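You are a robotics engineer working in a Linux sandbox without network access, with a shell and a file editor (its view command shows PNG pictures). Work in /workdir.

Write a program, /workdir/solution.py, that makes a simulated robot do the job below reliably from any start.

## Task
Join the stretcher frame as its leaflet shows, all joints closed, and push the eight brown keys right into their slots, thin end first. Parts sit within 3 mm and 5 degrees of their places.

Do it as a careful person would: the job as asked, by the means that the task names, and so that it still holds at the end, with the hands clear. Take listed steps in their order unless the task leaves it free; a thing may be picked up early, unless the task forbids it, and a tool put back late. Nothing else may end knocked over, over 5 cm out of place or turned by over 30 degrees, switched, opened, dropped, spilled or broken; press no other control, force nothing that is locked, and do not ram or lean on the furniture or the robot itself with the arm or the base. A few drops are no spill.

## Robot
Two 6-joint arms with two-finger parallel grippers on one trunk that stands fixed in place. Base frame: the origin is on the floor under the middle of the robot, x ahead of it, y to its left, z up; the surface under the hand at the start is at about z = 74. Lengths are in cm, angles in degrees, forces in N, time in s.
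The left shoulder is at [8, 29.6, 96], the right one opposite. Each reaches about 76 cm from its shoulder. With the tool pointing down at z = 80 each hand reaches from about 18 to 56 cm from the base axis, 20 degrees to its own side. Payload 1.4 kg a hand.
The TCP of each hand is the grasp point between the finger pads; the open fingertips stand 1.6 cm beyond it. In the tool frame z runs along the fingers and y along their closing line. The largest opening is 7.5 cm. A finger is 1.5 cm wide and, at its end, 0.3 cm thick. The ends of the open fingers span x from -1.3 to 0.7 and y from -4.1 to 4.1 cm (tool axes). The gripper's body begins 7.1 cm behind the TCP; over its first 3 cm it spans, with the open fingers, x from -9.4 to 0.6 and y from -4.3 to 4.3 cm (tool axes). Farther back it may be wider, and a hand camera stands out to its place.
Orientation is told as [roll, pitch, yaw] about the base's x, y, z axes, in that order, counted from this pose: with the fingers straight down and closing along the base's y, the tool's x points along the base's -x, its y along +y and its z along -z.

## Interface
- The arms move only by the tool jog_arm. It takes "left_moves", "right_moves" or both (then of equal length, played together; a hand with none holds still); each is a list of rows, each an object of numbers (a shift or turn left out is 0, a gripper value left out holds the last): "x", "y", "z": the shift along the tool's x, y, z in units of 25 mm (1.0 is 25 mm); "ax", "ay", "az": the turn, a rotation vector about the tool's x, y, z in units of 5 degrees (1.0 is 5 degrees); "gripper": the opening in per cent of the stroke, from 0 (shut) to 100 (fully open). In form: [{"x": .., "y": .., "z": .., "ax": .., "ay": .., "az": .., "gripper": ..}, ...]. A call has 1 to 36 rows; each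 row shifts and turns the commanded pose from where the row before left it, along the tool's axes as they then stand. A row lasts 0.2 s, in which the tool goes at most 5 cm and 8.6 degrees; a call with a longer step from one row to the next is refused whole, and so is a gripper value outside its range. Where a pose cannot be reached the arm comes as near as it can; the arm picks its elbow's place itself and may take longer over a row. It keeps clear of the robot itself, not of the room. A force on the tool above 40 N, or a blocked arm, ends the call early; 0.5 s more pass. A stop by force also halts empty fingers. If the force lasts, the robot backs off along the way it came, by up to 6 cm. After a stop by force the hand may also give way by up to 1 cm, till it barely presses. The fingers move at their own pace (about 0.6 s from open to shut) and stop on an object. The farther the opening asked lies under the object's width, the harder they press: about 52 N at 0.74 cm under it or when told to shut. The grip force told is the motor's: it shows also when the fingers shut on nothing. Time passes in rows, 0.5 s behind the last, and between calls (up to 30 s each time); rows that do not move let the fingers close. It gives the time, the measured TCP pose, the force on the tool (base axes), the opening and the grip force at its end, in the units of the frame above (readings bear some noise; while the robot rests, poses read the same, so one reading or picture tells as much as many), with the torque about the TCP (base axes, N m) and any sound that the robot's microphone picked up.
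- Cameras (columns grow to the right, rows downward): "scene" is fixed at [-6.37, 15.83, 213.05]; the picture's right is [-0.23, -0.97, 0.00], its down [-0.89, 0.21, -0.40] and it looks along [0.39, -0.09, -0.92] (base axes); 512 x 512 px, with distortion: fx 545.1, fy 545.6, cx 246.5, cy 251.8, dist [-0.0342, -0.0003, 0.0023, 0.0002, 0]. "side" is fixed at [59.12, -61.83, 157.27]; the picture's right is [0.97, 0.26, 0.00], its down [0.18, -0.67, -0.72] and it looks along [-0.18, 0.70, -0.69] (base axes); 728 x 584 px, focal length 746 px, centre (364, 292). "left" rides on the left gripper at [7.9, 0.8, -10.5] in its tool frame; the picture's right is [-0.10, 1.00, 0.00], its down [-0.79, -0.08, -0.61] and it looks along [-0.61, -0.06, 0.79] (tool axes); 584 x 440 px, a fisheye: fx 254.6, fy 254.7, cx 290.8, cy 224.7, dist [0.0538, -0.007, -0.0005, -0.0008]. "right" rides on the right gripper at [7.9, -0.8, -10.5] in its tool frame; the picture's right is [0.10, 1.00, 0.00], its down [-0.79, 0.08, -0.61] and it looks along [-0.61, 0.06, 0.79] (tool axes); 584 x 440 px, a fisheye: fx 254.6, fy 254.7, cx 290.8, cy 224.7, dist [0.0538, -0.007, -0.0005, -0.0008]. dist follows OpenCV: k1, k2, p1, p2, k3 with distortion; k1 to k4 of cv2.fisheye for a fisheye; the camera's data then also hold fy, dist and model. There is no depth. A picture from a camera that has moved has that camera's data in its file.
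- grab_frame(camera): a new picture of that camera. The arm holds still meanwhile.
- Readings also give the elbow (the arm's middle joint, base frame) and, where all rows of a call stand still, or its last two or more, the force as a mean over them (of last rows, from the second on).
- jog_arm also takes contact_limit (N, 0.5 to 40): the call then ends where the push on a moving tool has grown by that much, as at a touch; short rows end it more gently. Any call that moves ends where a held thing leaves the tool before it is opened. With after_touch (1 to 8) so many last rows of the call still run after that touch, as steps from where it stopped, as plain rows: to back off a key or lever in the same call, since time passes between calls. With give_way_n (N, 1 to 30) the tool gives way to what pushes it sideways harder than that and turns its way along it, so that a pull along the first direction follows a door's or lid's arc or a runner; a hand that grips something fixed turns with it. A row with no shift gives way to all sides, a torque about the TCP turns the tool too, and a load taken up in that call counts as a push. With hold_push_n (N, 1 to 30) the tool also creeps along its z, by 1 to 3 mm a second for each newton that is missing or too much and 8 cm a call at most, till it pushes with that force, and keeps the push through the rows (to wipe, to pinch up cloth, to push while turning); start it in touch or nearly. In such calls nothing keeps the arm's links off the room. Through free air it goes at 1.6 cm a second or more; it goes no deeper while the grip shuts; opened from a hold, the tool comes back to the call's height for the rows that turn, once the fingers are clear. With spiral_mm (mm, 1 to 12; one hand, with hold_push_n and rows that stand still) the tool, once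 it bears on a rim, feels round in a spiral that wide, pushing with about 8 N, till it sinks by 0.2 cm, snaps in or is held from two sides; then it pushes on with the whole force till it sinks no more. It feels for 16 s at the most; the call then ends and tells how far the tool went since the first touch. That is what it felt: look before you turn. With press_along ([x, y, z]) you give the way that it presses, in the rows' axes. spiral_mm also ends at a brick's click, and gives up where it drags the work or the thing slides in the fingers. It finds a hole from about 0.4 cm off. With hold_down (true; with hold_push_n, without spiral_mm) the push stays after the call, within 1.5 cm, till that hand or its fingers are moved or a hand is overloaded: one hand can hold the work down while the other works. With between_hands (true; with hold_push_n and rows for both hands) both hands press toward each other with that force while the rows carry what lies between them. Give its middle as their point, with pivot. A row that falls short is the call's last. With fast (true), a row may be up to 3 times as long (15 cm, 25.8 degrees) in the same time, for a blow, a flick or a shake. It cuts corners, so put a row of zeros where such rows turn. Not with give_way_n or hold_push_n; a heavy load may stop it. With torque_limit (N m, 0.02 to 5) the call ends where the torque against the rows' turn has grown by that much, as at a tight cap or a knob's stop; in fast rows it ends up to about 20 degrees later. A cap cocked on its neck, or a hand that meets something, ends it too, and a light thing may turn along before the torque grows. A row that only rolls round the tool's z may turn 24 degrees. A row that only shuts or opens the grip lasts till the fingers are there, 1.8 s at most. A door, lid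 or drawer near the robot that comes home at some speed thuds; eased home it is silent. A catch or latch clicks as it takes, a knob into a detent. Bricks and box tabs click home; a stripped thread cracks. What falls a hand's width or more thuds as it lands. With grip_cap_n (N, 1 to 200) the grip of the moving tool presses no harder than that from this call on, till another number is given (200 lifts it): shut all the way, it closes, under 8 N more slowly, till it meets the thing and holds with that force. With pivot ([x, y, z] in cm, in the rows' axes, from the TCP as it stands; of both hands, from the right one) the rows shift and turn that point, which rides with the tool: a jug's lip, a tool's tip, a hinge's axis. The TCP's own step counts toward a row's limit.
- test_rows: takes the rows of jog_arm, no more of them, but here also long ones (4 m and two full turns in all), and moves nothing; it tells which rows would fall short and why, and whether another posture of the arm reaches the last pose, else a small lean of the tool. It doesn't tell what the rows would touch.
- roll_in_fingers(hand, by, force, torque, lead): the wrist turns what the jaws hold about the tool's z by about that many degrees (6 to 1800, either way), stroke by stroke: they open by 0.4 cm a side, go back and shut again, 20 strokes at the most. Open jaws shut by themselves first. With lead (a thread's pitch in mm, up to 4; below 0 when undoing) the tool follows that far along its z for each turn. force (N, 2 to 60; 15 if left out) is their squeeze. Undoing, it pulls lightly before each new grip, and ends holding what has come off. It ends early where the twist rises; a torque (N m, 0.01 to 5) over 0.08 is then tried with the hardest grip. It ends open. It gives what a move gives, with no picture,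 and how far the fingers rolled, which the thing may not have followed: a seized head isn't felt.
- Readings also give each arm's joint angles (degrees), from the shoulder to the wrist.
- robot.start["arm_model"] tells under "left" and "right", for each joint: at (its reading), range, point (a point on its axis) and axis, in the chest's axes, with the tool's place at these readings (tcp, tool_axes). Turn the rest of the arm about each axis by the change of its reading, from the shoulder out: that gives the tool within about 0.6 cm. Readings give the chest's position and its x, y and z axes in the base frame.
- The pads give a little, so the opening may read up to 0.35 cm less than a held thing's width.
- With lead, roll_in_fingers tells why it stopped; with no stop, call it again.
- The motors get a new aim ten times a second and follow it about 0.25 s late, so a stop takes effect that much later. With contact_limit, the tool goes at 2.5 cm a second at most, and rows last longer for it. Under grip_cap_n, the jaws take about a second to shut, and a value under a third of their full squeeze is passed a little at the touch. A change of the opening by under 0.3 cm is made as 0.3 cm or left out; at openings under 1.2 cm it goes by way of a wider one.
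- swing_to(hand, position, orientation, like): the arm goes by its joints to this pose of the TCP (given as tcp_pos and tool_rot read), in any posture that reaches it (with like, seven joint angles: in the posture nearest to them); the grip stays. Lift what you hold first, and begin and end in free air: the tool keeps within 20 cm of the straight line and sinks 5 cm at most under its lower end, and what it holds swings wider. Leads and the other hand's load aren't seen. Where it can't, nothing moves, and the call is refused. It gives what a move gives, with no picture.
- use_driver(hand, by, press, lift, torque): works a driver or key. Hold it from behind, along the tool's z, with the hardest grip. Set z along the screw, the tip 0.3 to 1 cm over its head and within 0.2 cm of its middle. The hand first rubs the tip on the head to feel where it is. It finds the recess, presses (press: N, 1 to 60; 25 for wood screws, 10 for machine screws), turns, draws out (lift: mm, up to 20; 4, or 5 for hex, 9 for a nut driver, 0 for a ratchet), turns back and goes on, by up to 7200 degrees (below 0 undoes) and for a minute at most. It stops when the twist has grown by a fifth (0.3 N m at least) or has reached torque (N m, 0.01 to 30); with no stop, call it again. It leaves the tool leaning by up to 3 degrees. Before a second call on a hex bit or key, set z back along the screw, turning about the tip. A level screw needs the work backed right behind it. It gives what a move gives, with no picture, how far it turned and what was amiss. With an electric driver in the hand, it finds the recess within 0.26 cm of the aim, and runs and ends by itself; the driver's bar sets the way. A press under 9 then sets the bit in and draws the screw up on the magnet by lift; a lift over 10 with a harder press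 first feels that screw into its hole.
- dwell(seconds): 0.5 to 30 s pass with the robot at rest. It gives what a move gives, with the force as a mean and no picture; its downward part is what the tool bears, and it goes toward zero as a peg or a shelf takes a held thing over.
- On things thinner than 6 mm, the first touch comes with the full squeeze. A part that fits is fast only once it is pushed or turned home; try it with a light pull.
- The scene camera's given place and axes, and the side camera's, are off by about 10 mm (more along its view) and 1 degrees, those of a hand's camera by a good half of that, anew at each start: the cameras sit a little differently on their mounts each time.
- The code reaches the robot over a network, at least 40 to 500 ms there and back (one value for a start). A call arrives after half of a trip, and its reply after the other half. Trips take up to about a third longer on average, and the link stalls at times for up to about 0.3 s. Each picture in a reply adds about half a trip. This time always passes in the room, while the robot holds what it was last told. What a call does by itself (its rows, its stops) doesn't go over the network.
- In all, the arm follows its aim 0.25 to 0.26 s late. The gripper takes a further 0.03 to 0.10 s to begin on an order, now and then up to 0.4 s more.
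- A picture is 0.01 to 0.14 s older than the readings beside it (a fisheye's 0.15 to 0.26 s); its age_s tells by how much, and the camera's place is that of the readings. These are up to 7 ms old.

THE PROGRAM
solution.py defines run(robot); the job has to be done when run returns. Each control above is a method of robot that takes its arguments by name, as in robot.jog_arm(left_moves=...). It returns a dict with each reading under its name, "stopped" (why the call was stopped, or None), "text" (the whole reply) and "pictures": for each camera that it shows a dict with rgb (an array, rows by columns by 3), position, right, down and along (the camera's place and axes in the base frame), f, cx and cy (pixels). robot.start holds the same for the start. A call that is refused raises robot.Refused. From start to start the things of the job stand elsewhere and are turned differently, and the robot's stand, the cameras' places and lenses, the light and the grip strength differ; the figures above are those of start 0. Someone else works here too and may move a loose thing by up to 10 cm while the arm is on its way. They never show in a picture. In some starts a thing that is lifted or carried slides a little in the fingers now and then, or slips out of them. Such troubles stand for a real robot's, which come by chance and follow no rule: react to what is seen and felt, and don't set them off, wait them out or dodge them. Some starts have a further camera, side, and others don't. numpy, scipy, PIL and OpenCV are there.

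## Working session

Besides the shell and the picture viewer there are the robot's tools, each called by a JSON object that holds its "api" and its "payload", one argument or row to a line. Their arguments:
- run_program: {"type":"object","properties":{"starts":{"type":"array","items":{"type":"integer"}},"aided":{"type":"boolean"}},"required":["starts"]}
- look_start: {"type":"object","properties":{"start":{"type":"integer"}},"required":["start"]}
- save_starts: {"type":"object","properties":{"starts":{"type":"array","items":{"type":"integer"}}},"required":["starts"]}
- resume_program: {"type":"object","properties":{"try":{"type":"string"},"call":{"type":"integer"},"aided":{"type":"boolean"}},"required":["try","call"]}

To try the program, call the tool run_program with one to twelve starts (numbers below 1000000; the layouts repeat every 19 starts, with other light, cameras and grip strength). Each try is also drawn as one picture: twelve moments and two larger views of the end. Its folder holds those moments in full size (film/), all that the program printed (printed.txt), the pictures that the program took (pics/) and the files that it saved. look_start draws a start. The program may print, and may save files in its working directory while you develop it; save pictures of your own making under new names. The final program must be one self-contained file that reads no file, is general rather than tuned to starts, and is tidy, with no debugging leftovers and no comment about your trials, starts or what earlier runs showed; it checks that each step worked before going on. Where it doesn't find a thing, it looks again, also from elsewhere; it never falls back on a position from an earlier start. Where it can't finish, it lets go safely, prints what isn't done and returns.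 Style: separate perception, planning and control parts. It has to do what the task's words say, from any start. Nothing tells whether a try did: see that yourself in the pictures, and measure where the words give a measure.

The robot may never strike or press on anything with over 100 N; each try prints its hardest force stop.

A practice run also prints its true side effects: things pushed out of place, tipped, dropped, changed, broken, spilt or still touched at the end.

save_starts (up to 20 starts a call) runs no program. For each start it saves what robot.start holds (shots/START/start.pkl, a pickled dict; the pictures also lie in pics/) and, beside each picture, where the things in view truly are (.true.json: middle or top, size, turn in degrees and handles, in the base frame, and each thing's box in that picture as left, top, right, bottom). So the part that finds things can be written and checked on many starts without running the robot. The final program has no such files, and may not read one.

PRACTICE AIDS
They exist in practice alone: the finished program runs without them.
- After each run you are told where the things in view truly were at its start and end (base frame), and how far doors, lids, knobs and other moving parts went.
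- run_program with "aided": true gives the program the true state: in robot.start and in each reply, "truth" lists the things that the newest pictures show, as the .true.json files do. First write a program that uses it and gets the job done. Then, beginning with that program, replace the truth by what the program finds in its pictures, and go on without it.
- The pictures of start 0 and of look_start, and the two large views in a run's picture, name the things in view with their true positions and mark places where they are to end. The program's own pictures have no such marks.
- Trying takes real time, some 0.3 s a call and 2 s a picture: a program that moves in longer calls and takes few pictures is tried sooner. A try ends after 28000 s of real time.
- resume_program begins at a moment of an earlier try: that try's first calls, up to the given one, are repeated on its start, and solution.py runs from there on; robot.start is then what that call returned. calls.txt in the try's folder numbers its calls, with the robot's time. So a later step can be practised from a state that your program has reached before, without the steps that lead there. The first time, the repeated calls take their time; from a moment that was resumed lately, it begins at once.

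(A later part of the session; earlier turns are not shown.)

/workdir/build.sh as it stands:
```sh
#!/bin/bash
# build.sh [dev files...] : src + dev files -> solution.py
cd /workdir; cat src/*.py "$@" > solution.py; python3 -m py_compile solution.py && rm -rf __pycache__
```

```bash
cd /workdir && cat src/50_holds.py src/55_space.py
```

```text
# ======================================================================================
# Planning: the frame's layout and the ways to take hold of its parts
# ======================================================================================

FRAME_DEPTH = BAR_WIDTH + 2 * SHORT_HALF        # from the stamped bar's middle to the other long bar's
STAGING_GAP = TENON_LENGTH + 0.6                # how far from home a part is laid down before it is slid in
LEAST_WAIT = FRAME_DEPTH + 2 * STAGING_GAP      # where the other long bar leaves just enough room for that
KEY_HOME, KEY_ENTRY, KEY_READY = 2.4, 1.6, -1.2     # depths of a key's tip in its slot
KEY_CAUGHT = 0.22                                   # a tip that is seen this deep has found its slot
KEY_STUCK = 0.8                                     # a key that jams this deep stays there by itself
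KEY_HELD = 1.2                                      # from here on the jaws can span the key and its bar
KEY_SPAN = BAR_WIDTH + 2 * KEY_HALF - KEY_HOME
KEY_PINCH = np.array([-2.0, 0, -0.18])          # where the fingertips hold a key
KEY_SLANT = 7.0                                 # the second key of a corner passes the first at this angle

SHALLOW, TIPPING = 1.3, 62.0    # a bar on its side is held this near its top, and let go at this tilt
PALM = lattice(np.linspace(-9.4, 0.6, 11), np.linspace(-4.3, 4.3, 7), [-6.8])       # in the tool frame
LENS = np.array([[7.9, 0.0, -10.5]])
FINGERTIPS = np.array([0.1, 0, 1.6])

# Homes in the stamped bar's frame; the slots of the short bars face inward.
SHORT_HOMES = [flat(side * CORNER_AT, FRAME_DEPTH / 2, 0, side * 90) for side in (1, -1)]
BRACE_HOMES = [flat(0, FRAME_DEPTH / 2, 0, yaw) for yaw in (90, -90)]
CLOSING_HOME = flat(0, FRAME_DEPTH, 0, 180)

Hold = namedtuple("Hold", "tool opening cost skew")
Zone = namedtuple("Zone", "pose half")


class Holds:
    """A family of tool poses in a part's frame, as arrays."""

    def __init__(self, holds):
        self.holds = holds
        self.tools, self.openings, self.costs, self.skews = (np.array(column) for column in zip(*holds))

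    def __getitem__(self, index):
        return self.holds[index]


def tool_at(tip, flip, pitch, skew):
    """The tool with its fingertips about a point: pitched about its closing line, then skewed about the part's x."""
    matrix = rot((skew, 0, 0)) @ rot((0, pitch, 0)) @ rot((0, 0, flip)) @ TOOL_DOWN
    return pose(tip - matrix @ FINGERTIPS, matrix)


def tip_drop(pitch, skew, opening):
    """How far the fingertips' lowest corner lies under their middle."""
    return 0.6 * abs(np.sin(np.radians(pitch))) + (opening / 2 + 0.3) * abs(np.sin(np.radians(skew)))


def headroom(shape, points):
    """How high the lowest of these points that lie over a bar is above it."""
    over = (np.abs(points[:, :2]) < shape.core[:2] + 0.3).all(1)
    return (points[over, 2] - shape.core[2]).min(initial=np.inf)


def bar_hold(shape, depth, at, flip, pitch, skew):
    """A hold with the fingertips this far under a bar's top, or as far as the hand's body and its camera allow.

    A skewed hold bears on the far top edge and low on the near face; the bar then rolls flat against the pads.
    """
    sine, cosine = np.sin(np.radians(abs(skew))), np.cos(np.radians(skew))
    opening = 2 * shape.core[1] * cosine + 2.7 * sine + (1.2 if skew else 1.6)
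    height = shape.core[2] - depth + tip_drop(pitch, skew, opening)
    held = tool_at(np.array([at, 0, height]), flip, pitch, 0)
    lack = max(0.2 - headroom(shape, apply(held, PALM)), 1.8 - headroom(shape, apply(held, LENS)), 0)
    aside = (0.35 - height) * np.tan(np.radians(skew))
    cost = 0.08 * abs(at) + (pitch / 30) ** 2 + (skew / 12) ** 2 + lack
    if depth - lack < (2.6 if skew else min(depth, 2.0)):
        cost = np.inf
    return Hold(tool_at(np.array([at, aside, height + lack]), flip, pitch, skew), opening, cost, skew)


def key_hold(flip, pitch, skew):
    """Keys are held by the head, with the fingertips hardly under their lower face."""
    tip = KEY_PINCH + tip_drop(pitch, 0, 0) * UP
    return Hold(tool_at(tip, flip, pitch, skew), 3.2, (pitch / 9) ** 2 + (skew / 12) ** 2, skew)


@functools.cache
def holds_for(shape):
    """The upright holds on a part, and all holds: those once for each skew, in the same order."""
    if shape is KEY:
        holds = [key_hold(flip, pitch, skew) for skew in (0, 8, -8, 16, -16, 23, -23)
                 for flip in (0, 180) for pitch in (0, 7, -7, 14, -14)]
    else:
        places = (0, 3, -3, 4.5, -4.5) if shape.kind is LONG else (0, 1.5, -1.5, 5, -5)
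        shallow = [SHALLOW] * (shape is not shape.kind)
        holds = [bar_hold(shape, depth, at, flip, pitch, skew) for skew in (0, 8, -8, 15, -15, 21, -21)
                 for depth in [2 * shape.core[2] - (0.5 if skew else 0.7)] + shallow for at in places for flip in (0, 180)
                 for pitch in (0, 12, -12, 24, -24, 35, -35, 45, -45)]
    return Holds([hold for hold in holds if not hold.skew]), Holds(holds)


@functools.cache
def hooks_for(shape):
    """Shut fingers laid over a bar's far top edge, or a tenon's, to draw it nearer."""
    edges = [(at, *shape.core[1:], flip) for flip in (0, 180)
             for at in ((0, 6, -6, 12, -12, 18, -18) if shape.kind is LONG else (0, 5.5, -5.5))]
    if shape.kind is not LONG:
        edges += [(at, *shape.corners[1, :, 1:].max(0), flip) for at, flip in ((8.3, 0), (-8.3, 180))]
    hooks = []
    for (at, half, top, flip), side, lean, pitch in itertools.product(edges, (1, -1), range(30, 63, 4),
                                                                      (0, 15, -15, 30, -30)):
        tool = tool_at(np.array([at, side * half, top]), flip, pitch, side * lean)
        tool = tool @ pose((0, 0.45 * np.sign(tool[2, 1]), 1.0))
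        if headroom(shape, apply(tool, HAND_POINTS[HAND_POINTS[:, 2] < -1])) > 0.15:
            cost = (lean / 30) ** 2 + (pitch / 30) ** 2 + 0.06 * (shape.core[0] - abs(at))
            hooks.append(Hold(tool, 0.0, cost, side * lean))
    return Holds(hooks)


@functools.cache
def key_touches():
    """Shut fingertips set on a key, to drag it."""
    return Holds([Hold(tool_at(np.array([at, 0, KEY_THICK / 2]), flip, pitch, skew), 0.0,
                       abs(at) + (pitch / 15) ** 2 + (skew / 15) ** 2, skew)
                  for at, flip, pitch, skew in lattice((0, -1.6, 1.6), range(0, 360, 45), (0, 15, -15), (0, 15, -15))])


def tipped(shape, side, angle):
    """How a bar moves, in its own frame, as it is tipped to one side over its lower edge."""
    edge = shape.core * (0, side, -1)
    return pose(edge, rot((-side * angle, 0, 0))) @ pose(-edge)


@functools.cache
def squeezes_for(corner):
    """Jaws across a key that is home and its bar, in the key's frame; corner is the side of a key to keep clear of."""
    holds = []
    for flip, pitch, skew in itertools.product((90, -90), (0, 12, -12, 22, -22), (0, 7, -7, 13, -13)):
        turn = flat(0, 0, 0, 90)
        tool = turn @ tool_at(np.zeros(3), flip - 90, pitch, skew)
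        if tool[1, 0] * corner < 0 and tool[1, 2] * corner < -0.01:
            continue
        aside = -corner * (0.25 if tool[1, 0] * corner > 0 else 0.5)
        inner = -KEY_SPAN / 2 * tool[2, 1] * np.sign(tool[0, 1])
        tool = shifted(tool, (KEY_SPAN / 2 - KEY_HALF, aside, tip_drop(pitch, 0, 0) - 0.55 - inner))
        holds.append(Hold(tool, 7.5, (pitch / 15) ** 2 + (skew / 7) ** 2 + abs(aside), skew))
    return Holds(holds)


class Slot:
    """A key slot. corner is the side, in the key's frame, on which the corner's first key stands (0: it is the first)."""

    def __init__(self, bar, at):
        self.bar, self.at = bar, at
        self.corner = np.sign(at) if bar.shape is SHORT else 0

    def key_at(self, depth, slanted=False):
        """The pose of a key whose tip is this deep in the slot."""
        tip = flat(self.at, BAR_WIDTH / 2 - depth, 0, -90 + slanted * self.corner * KEY_SLANT)
        return self.bar.pose @ tip @ pose((-KEY_HALF, 0, 0))

    def tip_of(self, key):
        """Where a key's tip is: its depth, and how far it is to the side and above."""
        return apply(inverse(self.key_at(0)) @ key.pose, (KEY_HALF, 0, 0)) - (KEY_HALF, 0, 0)

    def tilt_of(self, key):
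        """How far a key is pitched against the slot."""
        return abs(np.degrees(np.arcsin(key.pose[:3, 0] @ self.bar.pose[:3, 2])))

    def meets(self, key):
        """Whether a key's tip is at the slot's mouth or beyond it."""
        depth, aside, above = self.tip_of(key)
        return -0.5 < depth < KEY_HOME + 0.7 and abs(aside) < 1.2 and abs(above) < 0.9

    def holds(self, key):
        """Whether a key is so far in the slot that it stays there by itself."""
        depth, aside, above = self.tip_of(key)
        in_line = abs(aside - 0.2 * self.corner) < 0.45 and abs(above) < 0.45 and self.tilt_of(key) < 7
        return KEY_HELD < depth < KEY_HOME + 0.7 and in_line


def slots_of(longs, shorts):
    """The eight slots in the leaflet's order."""
    return ([Slot(bar, side * LONG_SLOT_AT) for bar in longs for side in (1, -1)]
            + [Slot(bar, side * SHORT_SLOT_AT) for bar in shorts for side in (1, -1)])


@functools.cache
def footprint(shape):
    """Points that cover a part's underside."""
    points = []
    for block in shape.corners[shape.material != HOLE]:
        (x0, y0, z), (x1, y1, _) = block.min(0), block.max(0)
        points.append(lattice(np.linspace(x0, x1, int((x1 - x0) / 1.3) + 2), (y0, 0, y1), [z]))
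    return np.vstack(points)


def zones_at(shape, where, margin=0.3):
    """The areas that must be free to lay a bar down at this pose: its own, and that of the fingers."""
    return [Zone(where, shape.half[:2] + margin), Zone(where, np.array([5.5, 3.6]) + margin)]


def within(points, zones):
    """For each row of points, whether any of them lies in a zone."""
    hit = np.zeros(points.shape[:-2], bool)
    for zone in zones:
        hit |= (np.abs(apply(inverse(zone.pose), points)[..., :2]) < zone.half).all(-1).any(-1)
    return hit


# ======================================================================================
# Planning: room for the hand, and paths through it
# ======================================================================================

LEAST_MARGIN = 2.0      # to the joints' limits, in a plan
DARING = -1.5           # the margin of a last resort, which also passes things more closely
BLOCKED = 8.0           # the cost of moving a part out of the way first
LOW_LIFT = 1.3          # how high a part is carried over the bare bench
STAND_X, STAND_TOP = 16.0, 93.0     # the room that the robot's own stand takes


def hand_outline():
    """Points on the shut hand, and the side to which each one goes as the fingers open."""
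    rows = []
    depths, *columns = np.array(FINGER_SECTIONS).T
    for (k, z), side in itertools.product(enumerate((1.6, 1.3, 0.9, 0.5, 0.1, -0.5, -1.1, -1.8, -2.5, -3.2, -3.8, -4.5, -5.2)), (1, -1)):
        x0, x1, inner, outer = (np.interp(z, depths, column) for column in columns)
        rows += [(x, side * outer, z, side) for x in np.linspace(x0, x1, 1 if k % 2 else int((x1 - x0) / 1.3) + 2)]
    body = lattice((-9.8, -6.2, -2.6, 1), (-4.7, -1.6, 1.6, 4.7), [-6.8], [0])
    wrist = lattice((-11, -4.5, 2), (-6, 0, 6), (-13, -21), [0])
    camera = lattice((6, 10.5), (-3, 0, 3), (-8.3, -14), [0])
    rows = np.vstack([rows, body, wrist, camera])
    return rows[:, :3], rows[:, 3:] * (0, 0.5, 0)


HAND_POINTS, HAND_SPREAD = hand_outline()


def hand_at(tools, openings):
    """Points on the hand at each pose."""
    local = HAND_POINTS + np.asarray(openings)[..., None, None] * HAND_SPREAD
    return local @ np.swapaxes(tools[..., :3, :3], -1, -2) + tools[..., None, :3, 3]


def in_reach(hand, tools):
    """The poses, drawn toward the arm's base as far as its elbow and wrist need, and kept off the robot's stand."""
    inward = unit((hand.kinematics.base - tools[..., :3, 3]) * (1, 1, 0))
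    for _ in range(20):
        joints = hand.joints_for(tools)
        tools = shifted(tools, 0.4 * inward * ((joints[..., 2:3] < 39) | (joints[..., 3:4] > hand.kinematics.range[3, 1] - 2)))
    points = hand_at(tools, hand.opening)
    nearest = np.where(points[..., 2] < STAND_TOP, points[..., 0], np.inf).min(-1)
    return shifted(tools, np.maximum(STAND_X - nearest, 0)[..., None] * (1, 0, 0))


class Space:
    """Height maps of what is in the way: hard for what stays, soft for what may be there, loose for the parts."""

    def __init__(self, terrain, loose=(), fixed=(), shunned=()):
        self.bench, self.things, self.shunned = terrain.bench, list(loose), shunned
        self.soft = cv2.dilate(terrain.top, disc(2))
        self.hard = np.minimum(self.soft, SURE_HEIGHT)
        self.hard[MAP_X < STAND_X] = STAND_TOP
        self.loose = np.full_like(self.hard, TABLE_Z)
        self.labels = np.zeros(self.hard.shape, np.int32)
        for thing in fixed:
            self.draw(self.hard, thing, 0)
        for index, thing in enumerate(loose):
            self.draw(self.loose, thing, 1 << index)
        self.tight = cv2.erode(self.hard, disc(1))

    def draw(self, heights, thing, label):
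        margin = 0 if thing.shape is RACK else 0.25
        for block in apply(thing.pose, thing.shape.corners[thing.shape.material != HOLE]):
            hull = cv2.convexHull(np.stack(cells_of(block)[::-1], 1))
            mask = cv2.fillConvexPoly(np.zeros(heights.shape, np.uint8), hull, 1)
            mask = cv2.polylines(mask, [hull], True, 1, 2 if margin else 1) > 0
            heights[mask] = np.maximum(heights[mask], block[:, 2].max() + margin)
            self.labels[mask] |= label

    def rate(self, hand, tools, openings, least=LEAST_MARGIN):
        """The cost of having the tool at each pose, and the loose things that it would touch, as bits."""
        margins = np.minimum(hand.margins(tools), hand.margins(shifted(tools, 3 * UP)) + 1)
        cost, touched = np.full(margins.shape, np.inf), np.zeros(margins.shape, np.int32)
        ok = margins >= least
        points = hand_at(tools[ok], np.broadcast_to(openings, margins.shape)[ok])
        cells, z = cells_of(points), points[..., 2]
        touched[ok] = np.bitwise_or.reduce(np.where(z < self.loose[cells], self.labels[cells], 0), -1)
        doubtful = (z < self.soft[cells]).mean(-1)
        cost[ok] = np.where((z < (self.tight if least == DARING else self.hard)[cells]).any(-1), np.inf,
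                            2 * (doubtful > 0) + 20 * doubtful + (np.maximum(10 - margins[ok], 0) / 6) ** 2)
        for failed in (tool for other, tool in self.shunned if other is hand):
            apart = np.abs(tools - failed)
            cost += 4 * np.exp(-apart[..., :2, 3].sum(-1) / 5 - apart[..., :3, :3].sum((-2, -1)))
        return cost + BLOCKED * (touched != 0) + 10 * (least == DARING), touched

    def rate_holds(self, hand, poses, holds, least=LEAST_MARGIN):
        """Like rate, for each of the holds on a part at each of the poses."""
        cost, touched = self.rate(hand, poses[..., None, :, :] @ holds.tools, holds.openings, least)
        return cost + holds.costs, touched

    def free_holds(self, hand, poses, holds, least=LEAST_MARGIN):
        """The cost of the holds that touch nothing at these poses."""
        cost, touched = self.rate_holds(hand, poses, holds, least)
        return np.where(touched, np.inf, cost)

    def named(self, bits):
        return [thing for index, thing in enumerate(self.things) if bits >> index & 1]

    def room(self):
        """The distance from each cell to the nearest thing."""
        free = np.maximum(self.hard, self.loose) <= TABLE_Z
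        return cv2.distanceTransform(free.astype(np.uint8), cv2.DIST_L2, 5) * CELL

    def rise(self, points, clearance, heights=None):
        """How far each row of points must rise to clear what lies under it."""
        cells = cells_of(points)
        under = np.maximum(self.hard, self.loose)[cells] if heights is None else heights[cells]
        return (under + clearance - points[..., 2]).max(-1)

    def travel(self, hand, target, opening):
        """Poses for the empty hand on its way to the target, by its joints and over everything."""
        start, end = hand.joints, hand.kinematics.solve(hand.reading_for(target))
        count = int(max(np.abs(end - start).max() / 8, norm(target[:3, 3] - hand.tool[:3, 3]) / 3)) + 2
        tools = np.array([hand.tool_at(joints) for joints in np.linspace(start, end, count)])
        points = hand_at(tools, max(opening, hand.opening))
        way = np.r_[0, np.cumsum(np.linalg.norm(np.diff(tools[:, :3, 3], axis=0), axis=1))]
        doubt = np.minimum(self.rise(points, 1.0, self.soft), np.minimum(way, way[-1] - way))
        lifts = maximum_filter1d(np.maximum(self.rise(points, 1.5), 0), 3)
        return list(in_reach(hand, shifted(tools, np.maximum(lifts, doubt)[:, None] * UP))) + [target]

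    def carry(self, hand, thing, goal):
        """Poses for the hand that take the thing in it to right above a goal, or None if there is no way."""
        to_tool, start = inverse(thing.grip), thing.pose
        base = hand.kinematics.base
        first, last = hand.joints, hand.joints_for(goal @ to_tool)
        expected = (last - first)[[0, 5]] @ hand.kinematics.axes[[0, 5], 2]
        turn = expected + wrap(yaw_of(goal) - yaw_of(start) - expected)
        tilt = rot_vector(level(start, 0)[:3, :3].T @ start[:3, :3])
        ends = np.array([start[:2, 3], goal[:2, 3]])
        vias = [ends.mean(0)] + list(base[:2] + lattice((30, 36, 42), (-18, -12, -6, 0, 6)) * (1, np.sign(base[1])))
        sway = 1.0 + 0.12 * np.abs(footprint(thing.shape)[:, 0])
        options = []
        for via, care in itertools.product(vias, (1, 0)):
            legs = np.linalg.norm(ends - via, axis=1)
            spin = abs(turn) / 6
            for share in (0, 1) if via is not vias[0] else (0,):
                marks = np.cumsum([0, legs[0] + spin * (1 - share) / 2, spin * share, legs[1] + spin * (1 - share) / 2])
                marks += np.arange(4) * 1e-3
                steps = np.linspace(0, marks[-1], int(marks[-1] / 1.5) + 2)
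                x, y = (np.interp(steps, marks, (a, b, b, c)) for a, b, c in zip(ends[0], via, ends[1]))
                yaw = yaw_of(start) + turn * np.interp(steps, marks, (0, (1 - share) / 2, (1 + share) / 2, 1))
                tilts = Rotation.from_rotvec(np.outer(1 - steps / marks[-1], tilt), degrees=True).as_matrix()
                poses = flat(x, y, TABLE_Z, yaw)
                poses[:, :3, :3] = poses[:, :3, :3] @ tilts
                load = apply(poses, footprint(thing.shape))
                over = np.maximum(self.hard, self.loose)[cells_of(load)] > TABLE_Z
                lifts = np.maximum(self.rise(load, LOW_LIFT + care * over * sway), self.rise(hand_at(poses @ to_tool, hand.opening), 0.9))
                lifts = maximum_filter1d(lifts, 5)
                lifts[0], lifts[-1] = (max(lift, p[2, 3] + 0.8 - TABLE_Z) for lift, p in zip(lifts[[0, -1]], (start, goal)))
                tools = shifted(poses, lifts[:, None] * UP) @ to_tool
                doubt = (self.rise(load + lifts[:, None, None] * UP, 0, self.soft) > 0).sum()
                smooth = np.abs(np.diff(hand.joints_for(tools), axis=0)).max() < 40
                if smooth and hand.margins(tools).min() >= -1 and load[..., 0].min() > STAND_X + 2:
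                    options.append((marks[-1] + 6 * lifts.max() + 30 * doubt + 25 * (1 - care), list(tools)))
        return min(options, key=lambda option: option[0])[1] if options else None
```

```bash
cd /workdir && cat src/60_plan.py
```

```text
# ======================================================================================
# Planning: where to build, how to get each part there, and where to look from
# ======================================================================================

REGRASP = 3.0       # the cost of laying a part down and taking it again

Grasp = namedtuple("Grasp", "name hold cost blockers")
Pull = namedtuple("Pull", "name hold length result cost blockers")


class Route:
    """The cheapest way to get a part to one of some goals, by way of free spots; without goals, to any free spot.

    A goal is a list of poses that the part passes in one hold; it is carried to the first of them.
    """

    def __init__(self, planner, thing, goals=(), clear=()):
        self.hands, self.thing, self.goals = planner.world.hands, thing, np.array(goals)
        self.space = space = planner.space(thing)
        upright, self.holds = holds_for(thing.shape)
        self.spots, price = planner.spots(thing.shape, space, clear)
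        places = np.array([space.free_holds(hand, self.spots, upright) for hand in self.hands.values()])
        self.goal_space = planner.space(*planner.world.keys) if thing.shape is KEY else space
        final = np.full((len(HANDS), len(upright.costs)), np.inf)
        if len(goals):
            final = np.min([[self.goal_space.free_holds(hand, self.goals, upright, least).max(1).min(0)
                             for hand in self.hands.values()] for least in (LEAST_MARGIN, DARING)], 0)
        self.to_go = np.full(len(price), np.inf) if len(goals) else price
        for _ in range(3):
            by_spot = (places + self.to_go[:, None]).min(1, initial=np.inf)
            if len(goals):
                onward = np.minimum(final, by_spot)
                self.to_go = (places + onward[:, None]).min((0, 2)) + REGRASP + price
        repeats = len(self.holds.costs) // len(upright.costs)
        may_finish = (self.holds.skews == 0) | (thing.shape is not KEY)
        self.onward = np.minimum(np.where(may_finish, np.tile(final, repeats), np.inf), np.tile(by_spot, repeats))
        self.to_go = self.to_go + 0.02 * np.linalg.norm(self.spots[:, :2, 3] - thing.pose[:2, 3], axis=1)

    def grasp(self, most_skew):
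        """The best hold to begin with, or None if the part can't be taken where it lies."""
        options = []
        for (name, hand), onward in zip(self.hands.items(), self.onward):
            cost, touched = self.space.rate_holds(hand, self.thing.pose, self.holds)
            cost = np.where(np.abs(self.holds.skews) > most_skew, np.inf, cost + onward)
            best = cost.argmin()
            options.append(Grasp(name, self.holds[best], cost[best], self.space.named(touched[best])))
        best = min(options, key=lambda option: option.cost)
        return best if np.isfinite(best.cost) else None

    def destination(self, name, may_finish):
        """With the part in hand: where to take it, the path, and whether that is a goal."""
        hand, to_tool = self.hands[name], inverse(self.thing.grip)
        options = []
        for least in (0.0, DARING) if may_finish and len(self.goals) else ():
            cost, touched = self.goal_space.rate(hand, self.goals @ to_tool, hand.opening + 1.3, least)
            cost = np.where(touched, np.inf, cost).max(1)
            options += [(cost[k], self.goals[k, 0], True) for k in np.argsort(cost)[:6]]
        cost, touched = self.space.rate(hand, shifted(self.spots @ to_tool, 0.4 * UP), hand.opening + 1.3, 1.0)
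        cost = np.where(touched, np.inf, cost) + self.to_go
        options += [(cost[k], self.spots[k], False) for k in np.argsort(cost)[:12]]
        for cost, where, is_goal in sorted(options, key=lambda option: option[0]):
            path = self.space.carry(hand, self.thing, where) if np.isfinite(cost) else None
            if path:
                return where, path, is_goal
        raise Setback("no way to carry the part on")


class Planner:
    """Chooses the frame's site, holds, pulls and viewpoints from what is believed."""

    def __init__(self, eyes):
        self.eyes, self.world = eyes, eyes.world
        self.site = None        # the stamped bar's pose in the finished frame
        self.wait = LEAST_WAIT  # how far from it the other long bar waits
        self.viewed = []        # where the hands' cameras have looked from
        self.shunned = []       # the hands and poses at which something went wrong

    def space(self, *without):
        things = [thing for thing in self.world.things if thing not in without]
        fixed = [thing for thing in things if thing in self.world.joined or thing.shape is RACK]
        return Space(self.eyes.terrain, [thing for thing in things if thing not in fixed], fixed, self.shunned[-12:])

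    def choose_site(self):
        """Finds the place on the bare bench at which the hands do all the joining and keying most easily."""
        space = Space(self.eyes.terrain, fixed=[self.world.rack])
        sites = flat(*lattice(np.arange(42, 64, 0.75), np.arange(-34, 35, 2), [BAR_Z], 90 + np.arange(-12, 13, 4)).T)
        around = lattice(np.linspace(-22.5, 22.5, 31), np.linspace(-4, LEAST_WAIT + 1.5, 18), [0])
        cells = cells_of(apply(sites, around))
        sites = sites[(space.bench[cells] & (space.hard[cells] <= TABLE_Z)).all(1)]
        if not len(sites):
            raise Setback("no room on the bench for the frame")
        longs = [Body(LONG, home) for home in (pose(), CLOSING_HOME)]
        shorts = [Body(SHORT, home) for home in SHORT_HOMES]
        tasks = [(bar.pose, holds_for(bar.shape)[0]) for bar in longs + shorts + [Body(LONG, flat(0, LEAST_WAIT, 0, 180))]]
        for slot in slots_of(longs, shorts):
            tasks += [(slot.key_at(KEY_ENTRY + 0.6), holds_for(KEY)[0]), (slot.key_at(KEY_HOME), squeezes_for(slot.corner))]
        cost = np.zeros(len(sites))
        for where, holds in tasks:
            each = [space.rate_holds(hand, sites @ where, holds)[0].min(1) for hand in self.world.hands.values()]
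            cost += np.minimum(np.min(each, 0), 50)
        cost += 0.05 * np.abs(np.degrees(np.arctan2(sites[:, 1, 0], sites[:, 0, 0])) - 90)
        self.site, self.wait = sites[cost.argmin()], LEAST_WAIT
        while self.wait < LEAST_WAIT + 2:
            beyond = self.waiting_place() @ pose((0, -0.5, 0))
            cells = cells_of(apply(beyond @ pose((0, -0.5, 0)), footprint(LONG)))
            reached = min(space.rate_holds(hand, beyond, holds_for(LONG)[0])[0].min() for hand in self.world.hands.values())
            if not (space.bench[cells] & (space.hard[cells] <= TABLE_Z)).all() or reached > 3:
                break
            self.wait += 0.25
        return cost.min()

    def lanes(self):
        """The strips in which the three short pieces are laid down and slid home."""
        return [Zone(self.site @ flat(at, FRAME_DEPTH / 2 + STAGING_GAP, 0, 90), np.array([9.3, 3.9]))
                for at in (CORNER_AT, 0, -CORNER_AT)]

    def waiting_place(self):
        return self.site @ flat(0, self.wait, 0, 180)

    def spots(self, shape, space, clear):
        """Free level poses for a part outside the zones to keep clear, and a price for each."""
        rows = lattice(CORNER_AT / 6 * np.arange(-22, 23), self.wait / 8 * np.arange(-4, 11),
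                       [rest_height(shape) - BAR_Z], np.arange(0, 360, 30))
        spots = level(self.site, BAR_Z) @ flat(*rows.T)
        points = apply(spots, footprint(shape))
        cells = cells_of(points)
        room = space.room()[cells].min(1)
        wider = [Zone(zone.pose, zone.half + 0.25) for zone in clear]
        free = space.bench[cells].all(1) & (room > (1.8 if shape is KEY else 0.2)) & ~within(points, wider)
        price = 0.4 * np.maximum(3 - room, 0)
        if shape is not KEY:
            later = self.lanes() + zones_at(LONG, self.site, 0.55) + zones_at(LONG, self.waiting_place(), 0.55)
            price += 2.0 * sum(within(points, [zone]) for zone in later)
        return spots[free], price[free]

    def lying_in(self, zones, *without):
        """The loose parts that reach into these zones."""
        return [thing for thing in self.space(*without).things if within(apply(thing.pose, footprint(thing.shape)), zones)]

    def hold_for(self, poses, holds, *without):
        """The best hold that serves at all of these poses of a part; if it must be, close to the arm's limits."""
        space, options = self.space(*without), []
        for (name, hand), least in itertools.product(self.world.hands.items(), (LEAST_MARGIN, DARING)):
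            cost, touched = space.rate_holds(hand, np.array(poses), holds, least)
            best = cost.max(0).argmin()
            bits = np.bitwise_or.reduce(touched[:, best])
            options.append(Grasp(name, holds[best], cost[:, best].max(), space.named(bits)))
        best = min(options, key=lambda option: option.cost)
        if not np.isfinite(best.cost):
            raise Setback("no hand reaches the part")
        return best

    def drift(self, frame):
        """How far the frame has been pushed beyond its site, to the stamped bar's side."""
        return (self.site - frame.stamped.pose)[:3, 3] @ self.site[:3, 1]

    def press_for(self, frame):
        """The long bar by which to press the frame shut, the hold, and how far to push on toward the site."""
        drift, options = self.drift(frame), []
        for bar, side, price in ((frame.closing, -1, 0.0), (frame.stamped, 1, 1.0 - 4 * drift)):
            farther = np.clip(side * drift - 1.0, 0, 4)
            with contextlib.suppress(Setback):
                grasp = self.hold_for([bar.pose, bar.pose @ pose((0, 0.8 + farther, 0))], holds_for(LONG)[0], bar)
                options.append((grasp.cost + price, bar, grasp, farther))
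        if not options:
            raise Setback("no hand reaches the frame")
        return min(options, key=lambda option: option[0])[1:]

    def tipping_for(self, bar, side):
        """The poses through which a bar that lies on its side is best tipped upright, and the zones to clear for it."""
        loose = self.space(bar).things
        space = self.space(bar, *loose)
        spots, _ = self.spots(bar.shape, space, ())
        swept = lattice(np.linspace(-1, 1, 21) * bar.shape.half[0], side * np.array([1.5, 3.5, 5.5]), [0])
        cells = cells_of(apply(spots, swept))
        spots = spots[(space.bench[cells] & (space.room()[cells] > 0.5)).all(1)]
        zones = [Zone(pose((0, side * 1.5, 0)), bar.shape.half[:2] + (0.8, 3.5)), Zone(pose((0, side * 6, 0)), (11, 8.5))]
        cost = 0.05 * np.linalg.norm(spots[:, :2, 3] - bar.pose[:2, 3], axis=1)
        for thing in loose:
            cost += 2 * REGRASP * within(apply(np.linalg.inv(spots) @ thing.pose, footprint(thing.shape)), zones)
        last = tipped(bar.shape, side, TIPPING)
        way = shifted([pose(), tipped(bar.shape, side, TIPPING / 2), last, last @ pose(6 * UP)], np.outer((0, 0.5, 0.5, 0.5), UP))
        chosen, holds = np.argsort(cost)[:900], holds_for(bar.shape)[0]
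        cost = cost[chosen] + np.min([(space.free_holds(hand, spots[chosen, None] @ way, holds).max(1)
                                       + np.minimum(space.free_holds(hand, bar.pose, holds), 5 * REGRASP)).min(1)
                                      for hand in self.world.hands.values()], 0)
        if not np.isfinite(cost.min(initial=np.inf)):
            raise Setback("no room to tip a bar upright")
        spot = spots[chosen[cost.argmin()]]
        return spot @ way, [Zone(spot @ zone.pose, np.array(zone.half)) for zone in zones]

    def drag_for(self, key):
        """Where to drag a key that can't be taken as it lies, and the touch for that."""
        space = self.space(key)
        steps = lattice(np.arange(-4, 5), np.arange(-4, 5), [0])
        ways = shifted(np.tile(key.pose, (4, len(steps), 1, 1)), np.linspace(0.25, 1, 4)[:, None, None] * steps)
        room = space.room()[cells_of(apply(ways, footprint(KEY)))]
        cost = np.min([space.free_holds(hand, ways[-1], holds_for(KEY)[1]).min(1) for hand in self.world.hands.values()], 0)
        cost += 0.5 * np.linalg.norm(steps, axis=1) + 20 * (room == 0).mean((0, 2)) - np.minimum(room[-1].min(1), 3)
        if not np.isfinite(cost.min()):
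            raise Setback("a key can't be taken where it lies")
        return self.hold_for([key.pose, ways[-1, cost.argmin()]], key_touches(), key), steps[cost.argmin()]

    def rake_for(self, stray):
        """A hold and a way for the fingertips that lead across a stray key toward free space."""
        room, options = self.space().room(), []
        for angle, height in itertools.product(range(0, 360, 30), (0.7, RACK_TOP)):
            across = (stray @ flat(0, 0, 0, angle))[:3, 0]
            along = abs(across @ stray[:3, 0])
            offsets = np.linspace(-1.4 - 2 * along, 1.5, 4)
            way = shifted(np.tile(level(stray, TABLE_Z + height), (4, 1, 1)), np.outer(offsets, across))
            with contextlib.suppress(Setback):
                grasp = self.hold_for(way, key_touches())
                beyond = min(room[cells_of(stray[:3, 3] + 4 * across)], 3)
                options.append((grasp.cost + 4 * along + 8 * height - beyond, grasp, way))
        if not options:
            raise Setback("a key can't be reached where it lies")
        return min(options, key=lambda option: option[0])[1:]

    def pull_for(self, bar, most_skew):
        """The best way to draw a bar that lies too far off toward an arm."""
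        space, hooks, holds = self.space(bar), hooks_for(bar.shape), holds_for(bar.shape)[1]
        allowed = np.abs(holds.skews) <= most_skew
        places, sides = np.round(hooks.tools[:, :3, :] @ (0.1, 0, 0.6, 1), 1)[:, 0], np.sign(hooks.skews)
        options = []
        for name, hand in self.world.hands.items():
            side = np.sign((bar.pose[:3, 3] - hand.kinematics.base) @ bar.pose[:3, 1])
            cost, touched = space.rate_holds(hand, bar.pose @ pose((0, 0.3 * side, 0)), hooks)
            for at, length in itertools.product(np.unique(places), (2.5, 4.5, 7.0)):
                best = np.where((places == at) & (sides == side), cost, np.inf).argmin()
                poses = [bar.pose @ drawn(bar.shape, at, -side * part) for part in np.linspace(0.5, length + 0.7, 5)]
                if not np.isfinite(cost[best]) or places[best] != at or abs(yaw_of(inverse(bar.pose) @ poses[-1])) > 30:
                    continue
                cells = cells_of(apply(np.array(poses), footprint(bar.shape)))
                if not space.bench[cells].all() or (space.hard[cells] > TABLE_Z).any():
                    continue
                result = bar.pose @ drawn(bar.shape, at, -side * length)
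                after = min(min(space.rate_holds(other, result, holds)[0][allowed].min(),
                                14 - 0.3 * min(other.margins(result @ holds.tools[allowed]).max(), 0))
                            for other in self.world.hands.values())
                bits = touched[best] | np.bitwise_or.reduce(space.labels[cells], None)
                options.append(Pull(name, hooks[best], length, result,
                                    cost[best] + after + BLOCKED * (bits != 0), space.named(bits)))
        if not options:
            raise Setback("a part lies out of reach")
        return min(options, key=lambda option: option.cost)

    def viewpoint(self, points, normal, names=HANDS, height=86.0):
        """The hand and pose from which to see these points of a face best, other than those used lately."""
        space, options = self.space(), []
        for name in names:
            hand = self.world.hands[name]
            tools = shifted(view_poses(), (*hand.kinematics.base[:2], height))
            cameras = tools @ hand.mount
            rays = points - cameras[:, None, :3, 3]
            pixels = hand.lens.pixels(rays @ cameras[:, :3, :3])
            fingers = Body(gripper_shape(7.5, 0.6), inverse(hand.mount), rides=True)
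            clear = cv2.erode((hand.lens.usable & ~silhouette(hand.lens, [fingers]).astype(bool)).astype(np.uint8), disc(12))
            facing = np.maximum(-unit(rays) @ normal, 0)
            worth = (sample(clear, pixels) * facing ** 1.5 * 25 / np.maximum(np.linalg.norm(rays, axis=-1), 20)).mean(1)
            cost = space.rate(hand, tools, 7.5, 6.0)[0] + 50 * (space.rise(hand_at(tools, 7.5), 2.5) > 0)
            for used in self.viewed[-5:]:
                cost += 8 * np.exp(-np.linalg.norm(cameras[:, :3, 3] - used, axis=1) / 6)
            score = worth - 0.03 * cost
            options.append((score.max(), name, tools[score.argmax()]))
        _, name, tool = max(options, key=lambda option: option[0])
        self.viewed.append((tool @ self.world.hands[name].mount)[:3, 3])
        return name, tool


def drawn(shape, at, length):
    """How a bar moves, in its own frame, when it is drawn sideways at this place: off its middle, it swings."""
    if at == 0:
        return pose((0, length, 0))
    arm = np.sign(at) * np.hypot(at, 0.95 * shape.half[0])
    return flat(at - arm, 0, 0, np.degrees(length / arm)) @ pose((arm - at, 0, 0))


@functools.cache
def view_poses():
    """Poses to look from, about an arm's base and at height 0."""
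    rows = lattice(np.arange(24, 65, 6), np.arange(-70, 71, 10), (-90, -45, 0, 45, 90), (0, 20, 40))
    return np.array([flat(0, 0, 0, swing) @ pose((radius, 0, 0), rot((0, -lean, 0)) @ rot((0, 0, yaw)) @ TOOL_DOWN)
                     for radius, swing, yaw, lean in rows])
```

```bash
cd /workdir && ls runs/036_start61 runs/036_start61/film; ls runs/036_start61/pics | tail -5; du -sh runs; head -c 600 runs/036_start61/calls.txt; ls dev
```

```text
runs/036_start61:
calls.txt
ck
film
film.png
fit
log.txt
pics
printed.txt
solution.py

runs/036_start61/film:
00_0s.png
01_57s.png
02_112s.png
03_183s.png
04_287s.png
05_444s.png
06_624s.png
07_817s.png
08_1018s.png
09_1264s.png
10_1563s.png
11_1758s.png
982_left.png
984_left.json
984_left.png
988_left.json
988_left.png
18G	runs
1 4.0 s jog_arm
2 6.4 s jog_arm
3 6.6 s grab_frame
4 13.8 s jog_arm
5 14.1 s grab_frame
6 21.5 s jog_arm
7 21.8 s grab_frame
8 24.4 s jog_arm
9 24.7 s grab_frame
10 31.4 s jog_arm
11 35.5 s jog_arm
12 35.8 s grab_frame
13 43.3 s jog_arm
14 43.6 s grab_frame
15 49.2 s jog_arm
16 49.5 s grab_frame
17 53.2 s jog_arm
18 53.5 s grab_frame
19 56.8 s jog_arm
20 61.4 s jog_arm
21 61.6 s grab_frame
22 66.4 s jog_arm
23 66.7 s grab_frame
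24 74.0 s jog_arm
25 74.3 s grab_frame
26 86.0 s jog_arm
27 86.3 s grab_frame
28 88.2 s jog_arm
29 90.7 s jog_arm
30 92.0 s jog_arm
31 93.4 s jog_arm
32 93.6 s grab_fraall.sh
base.py
ck.py
crop.py
devtools.py
ex1.py
ex10.py
ex11.py
ex12.py
ex13.py
ex14.py
ex15.py
ex16.py
ex17.py
ex18.py
ex19.py
ex2.py
ex3.py
ex4.py
ex5.py
ex6.py
ex7.py
ex8.py
ex9.py
exlib.py
exp.py
f.sh
fake.py
g.py
h.sh
harness.py
k.sh
kb.py
kin.py
ks.py
lib.py
lib0.py
m.py
mont.py
opt.py
p.sh
pl18.py
pl19.py
pl20.py
plotlay.py
rg.py
s.sh
sub.py
t1.py
t10.py
t11.py
t12.py
t13.py
t14.py
t15.py
t16.py
t17.py
t18.py
t19.py
t2.py
t20.py
t21.py
t22.py
t3.py
t4.py
t5.py
t6.py
t7.py
t8.py
t9.py
tr.py
```

```bash
cd /workdir && rm -rf runs/034_* runs/035_* && ./build.sh && wc -l solution.py && grep -nE "open\(|pickle|truth|TODO|print\(" solution.py; python3 -m pyflakes solution.py 2>/dev/null; awk 'length>125' solution.py | wc -l
```

```text
3157 solution.py
1595:def footprint(shape):
1748:        sway = 1.0 + 0.12 * np.abs(footprint(thing.shape)[:, 0])
1762:                load = apply(poses, footprint(thing.shape))
1879:            cells = cells_of(apply(beyond @ pose((0, -0.5, 0)), footprint(LONG)))
1899:        points = apply(spots, footprint(shape))
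1912:        return [thing for thing in self.space(*without).things if within(apply(thing.pose, footprint(thing.shape)), zones)]
1954:            cost += 2 * REGRASP * within(apply(np.linalg.inv(spots) @ thing.pose, footprint(thing.shape)), zones)
1971:        room = space.room()[cells_of(apply(ways, footprint(KEY)))]
2008:                cells = cells_of(apply(np.array(poses), footprint(bar.shape)))
2446:        return min(self.planner.space(thing).rise(apply(thing.pose, footprint(thing.shape)), 0.0), 0.0)
2901:            print("Stopped:", reason)
2954:                self.skills.view(apply(thing.pose, footprint(thing.shape) * (1, 1, -1)))
2978:                view = self.skills.view(apply(bar.pose, footprint(bar.shape) * (0.7, 1, -1)))
3147:            print("Not done: the frame is not joined, and the keys are not in.")
3151:            print("Not done: a joint is not closed.")
3153:            print(f"Not done: {missing} of the keys are not right in.")
5
```

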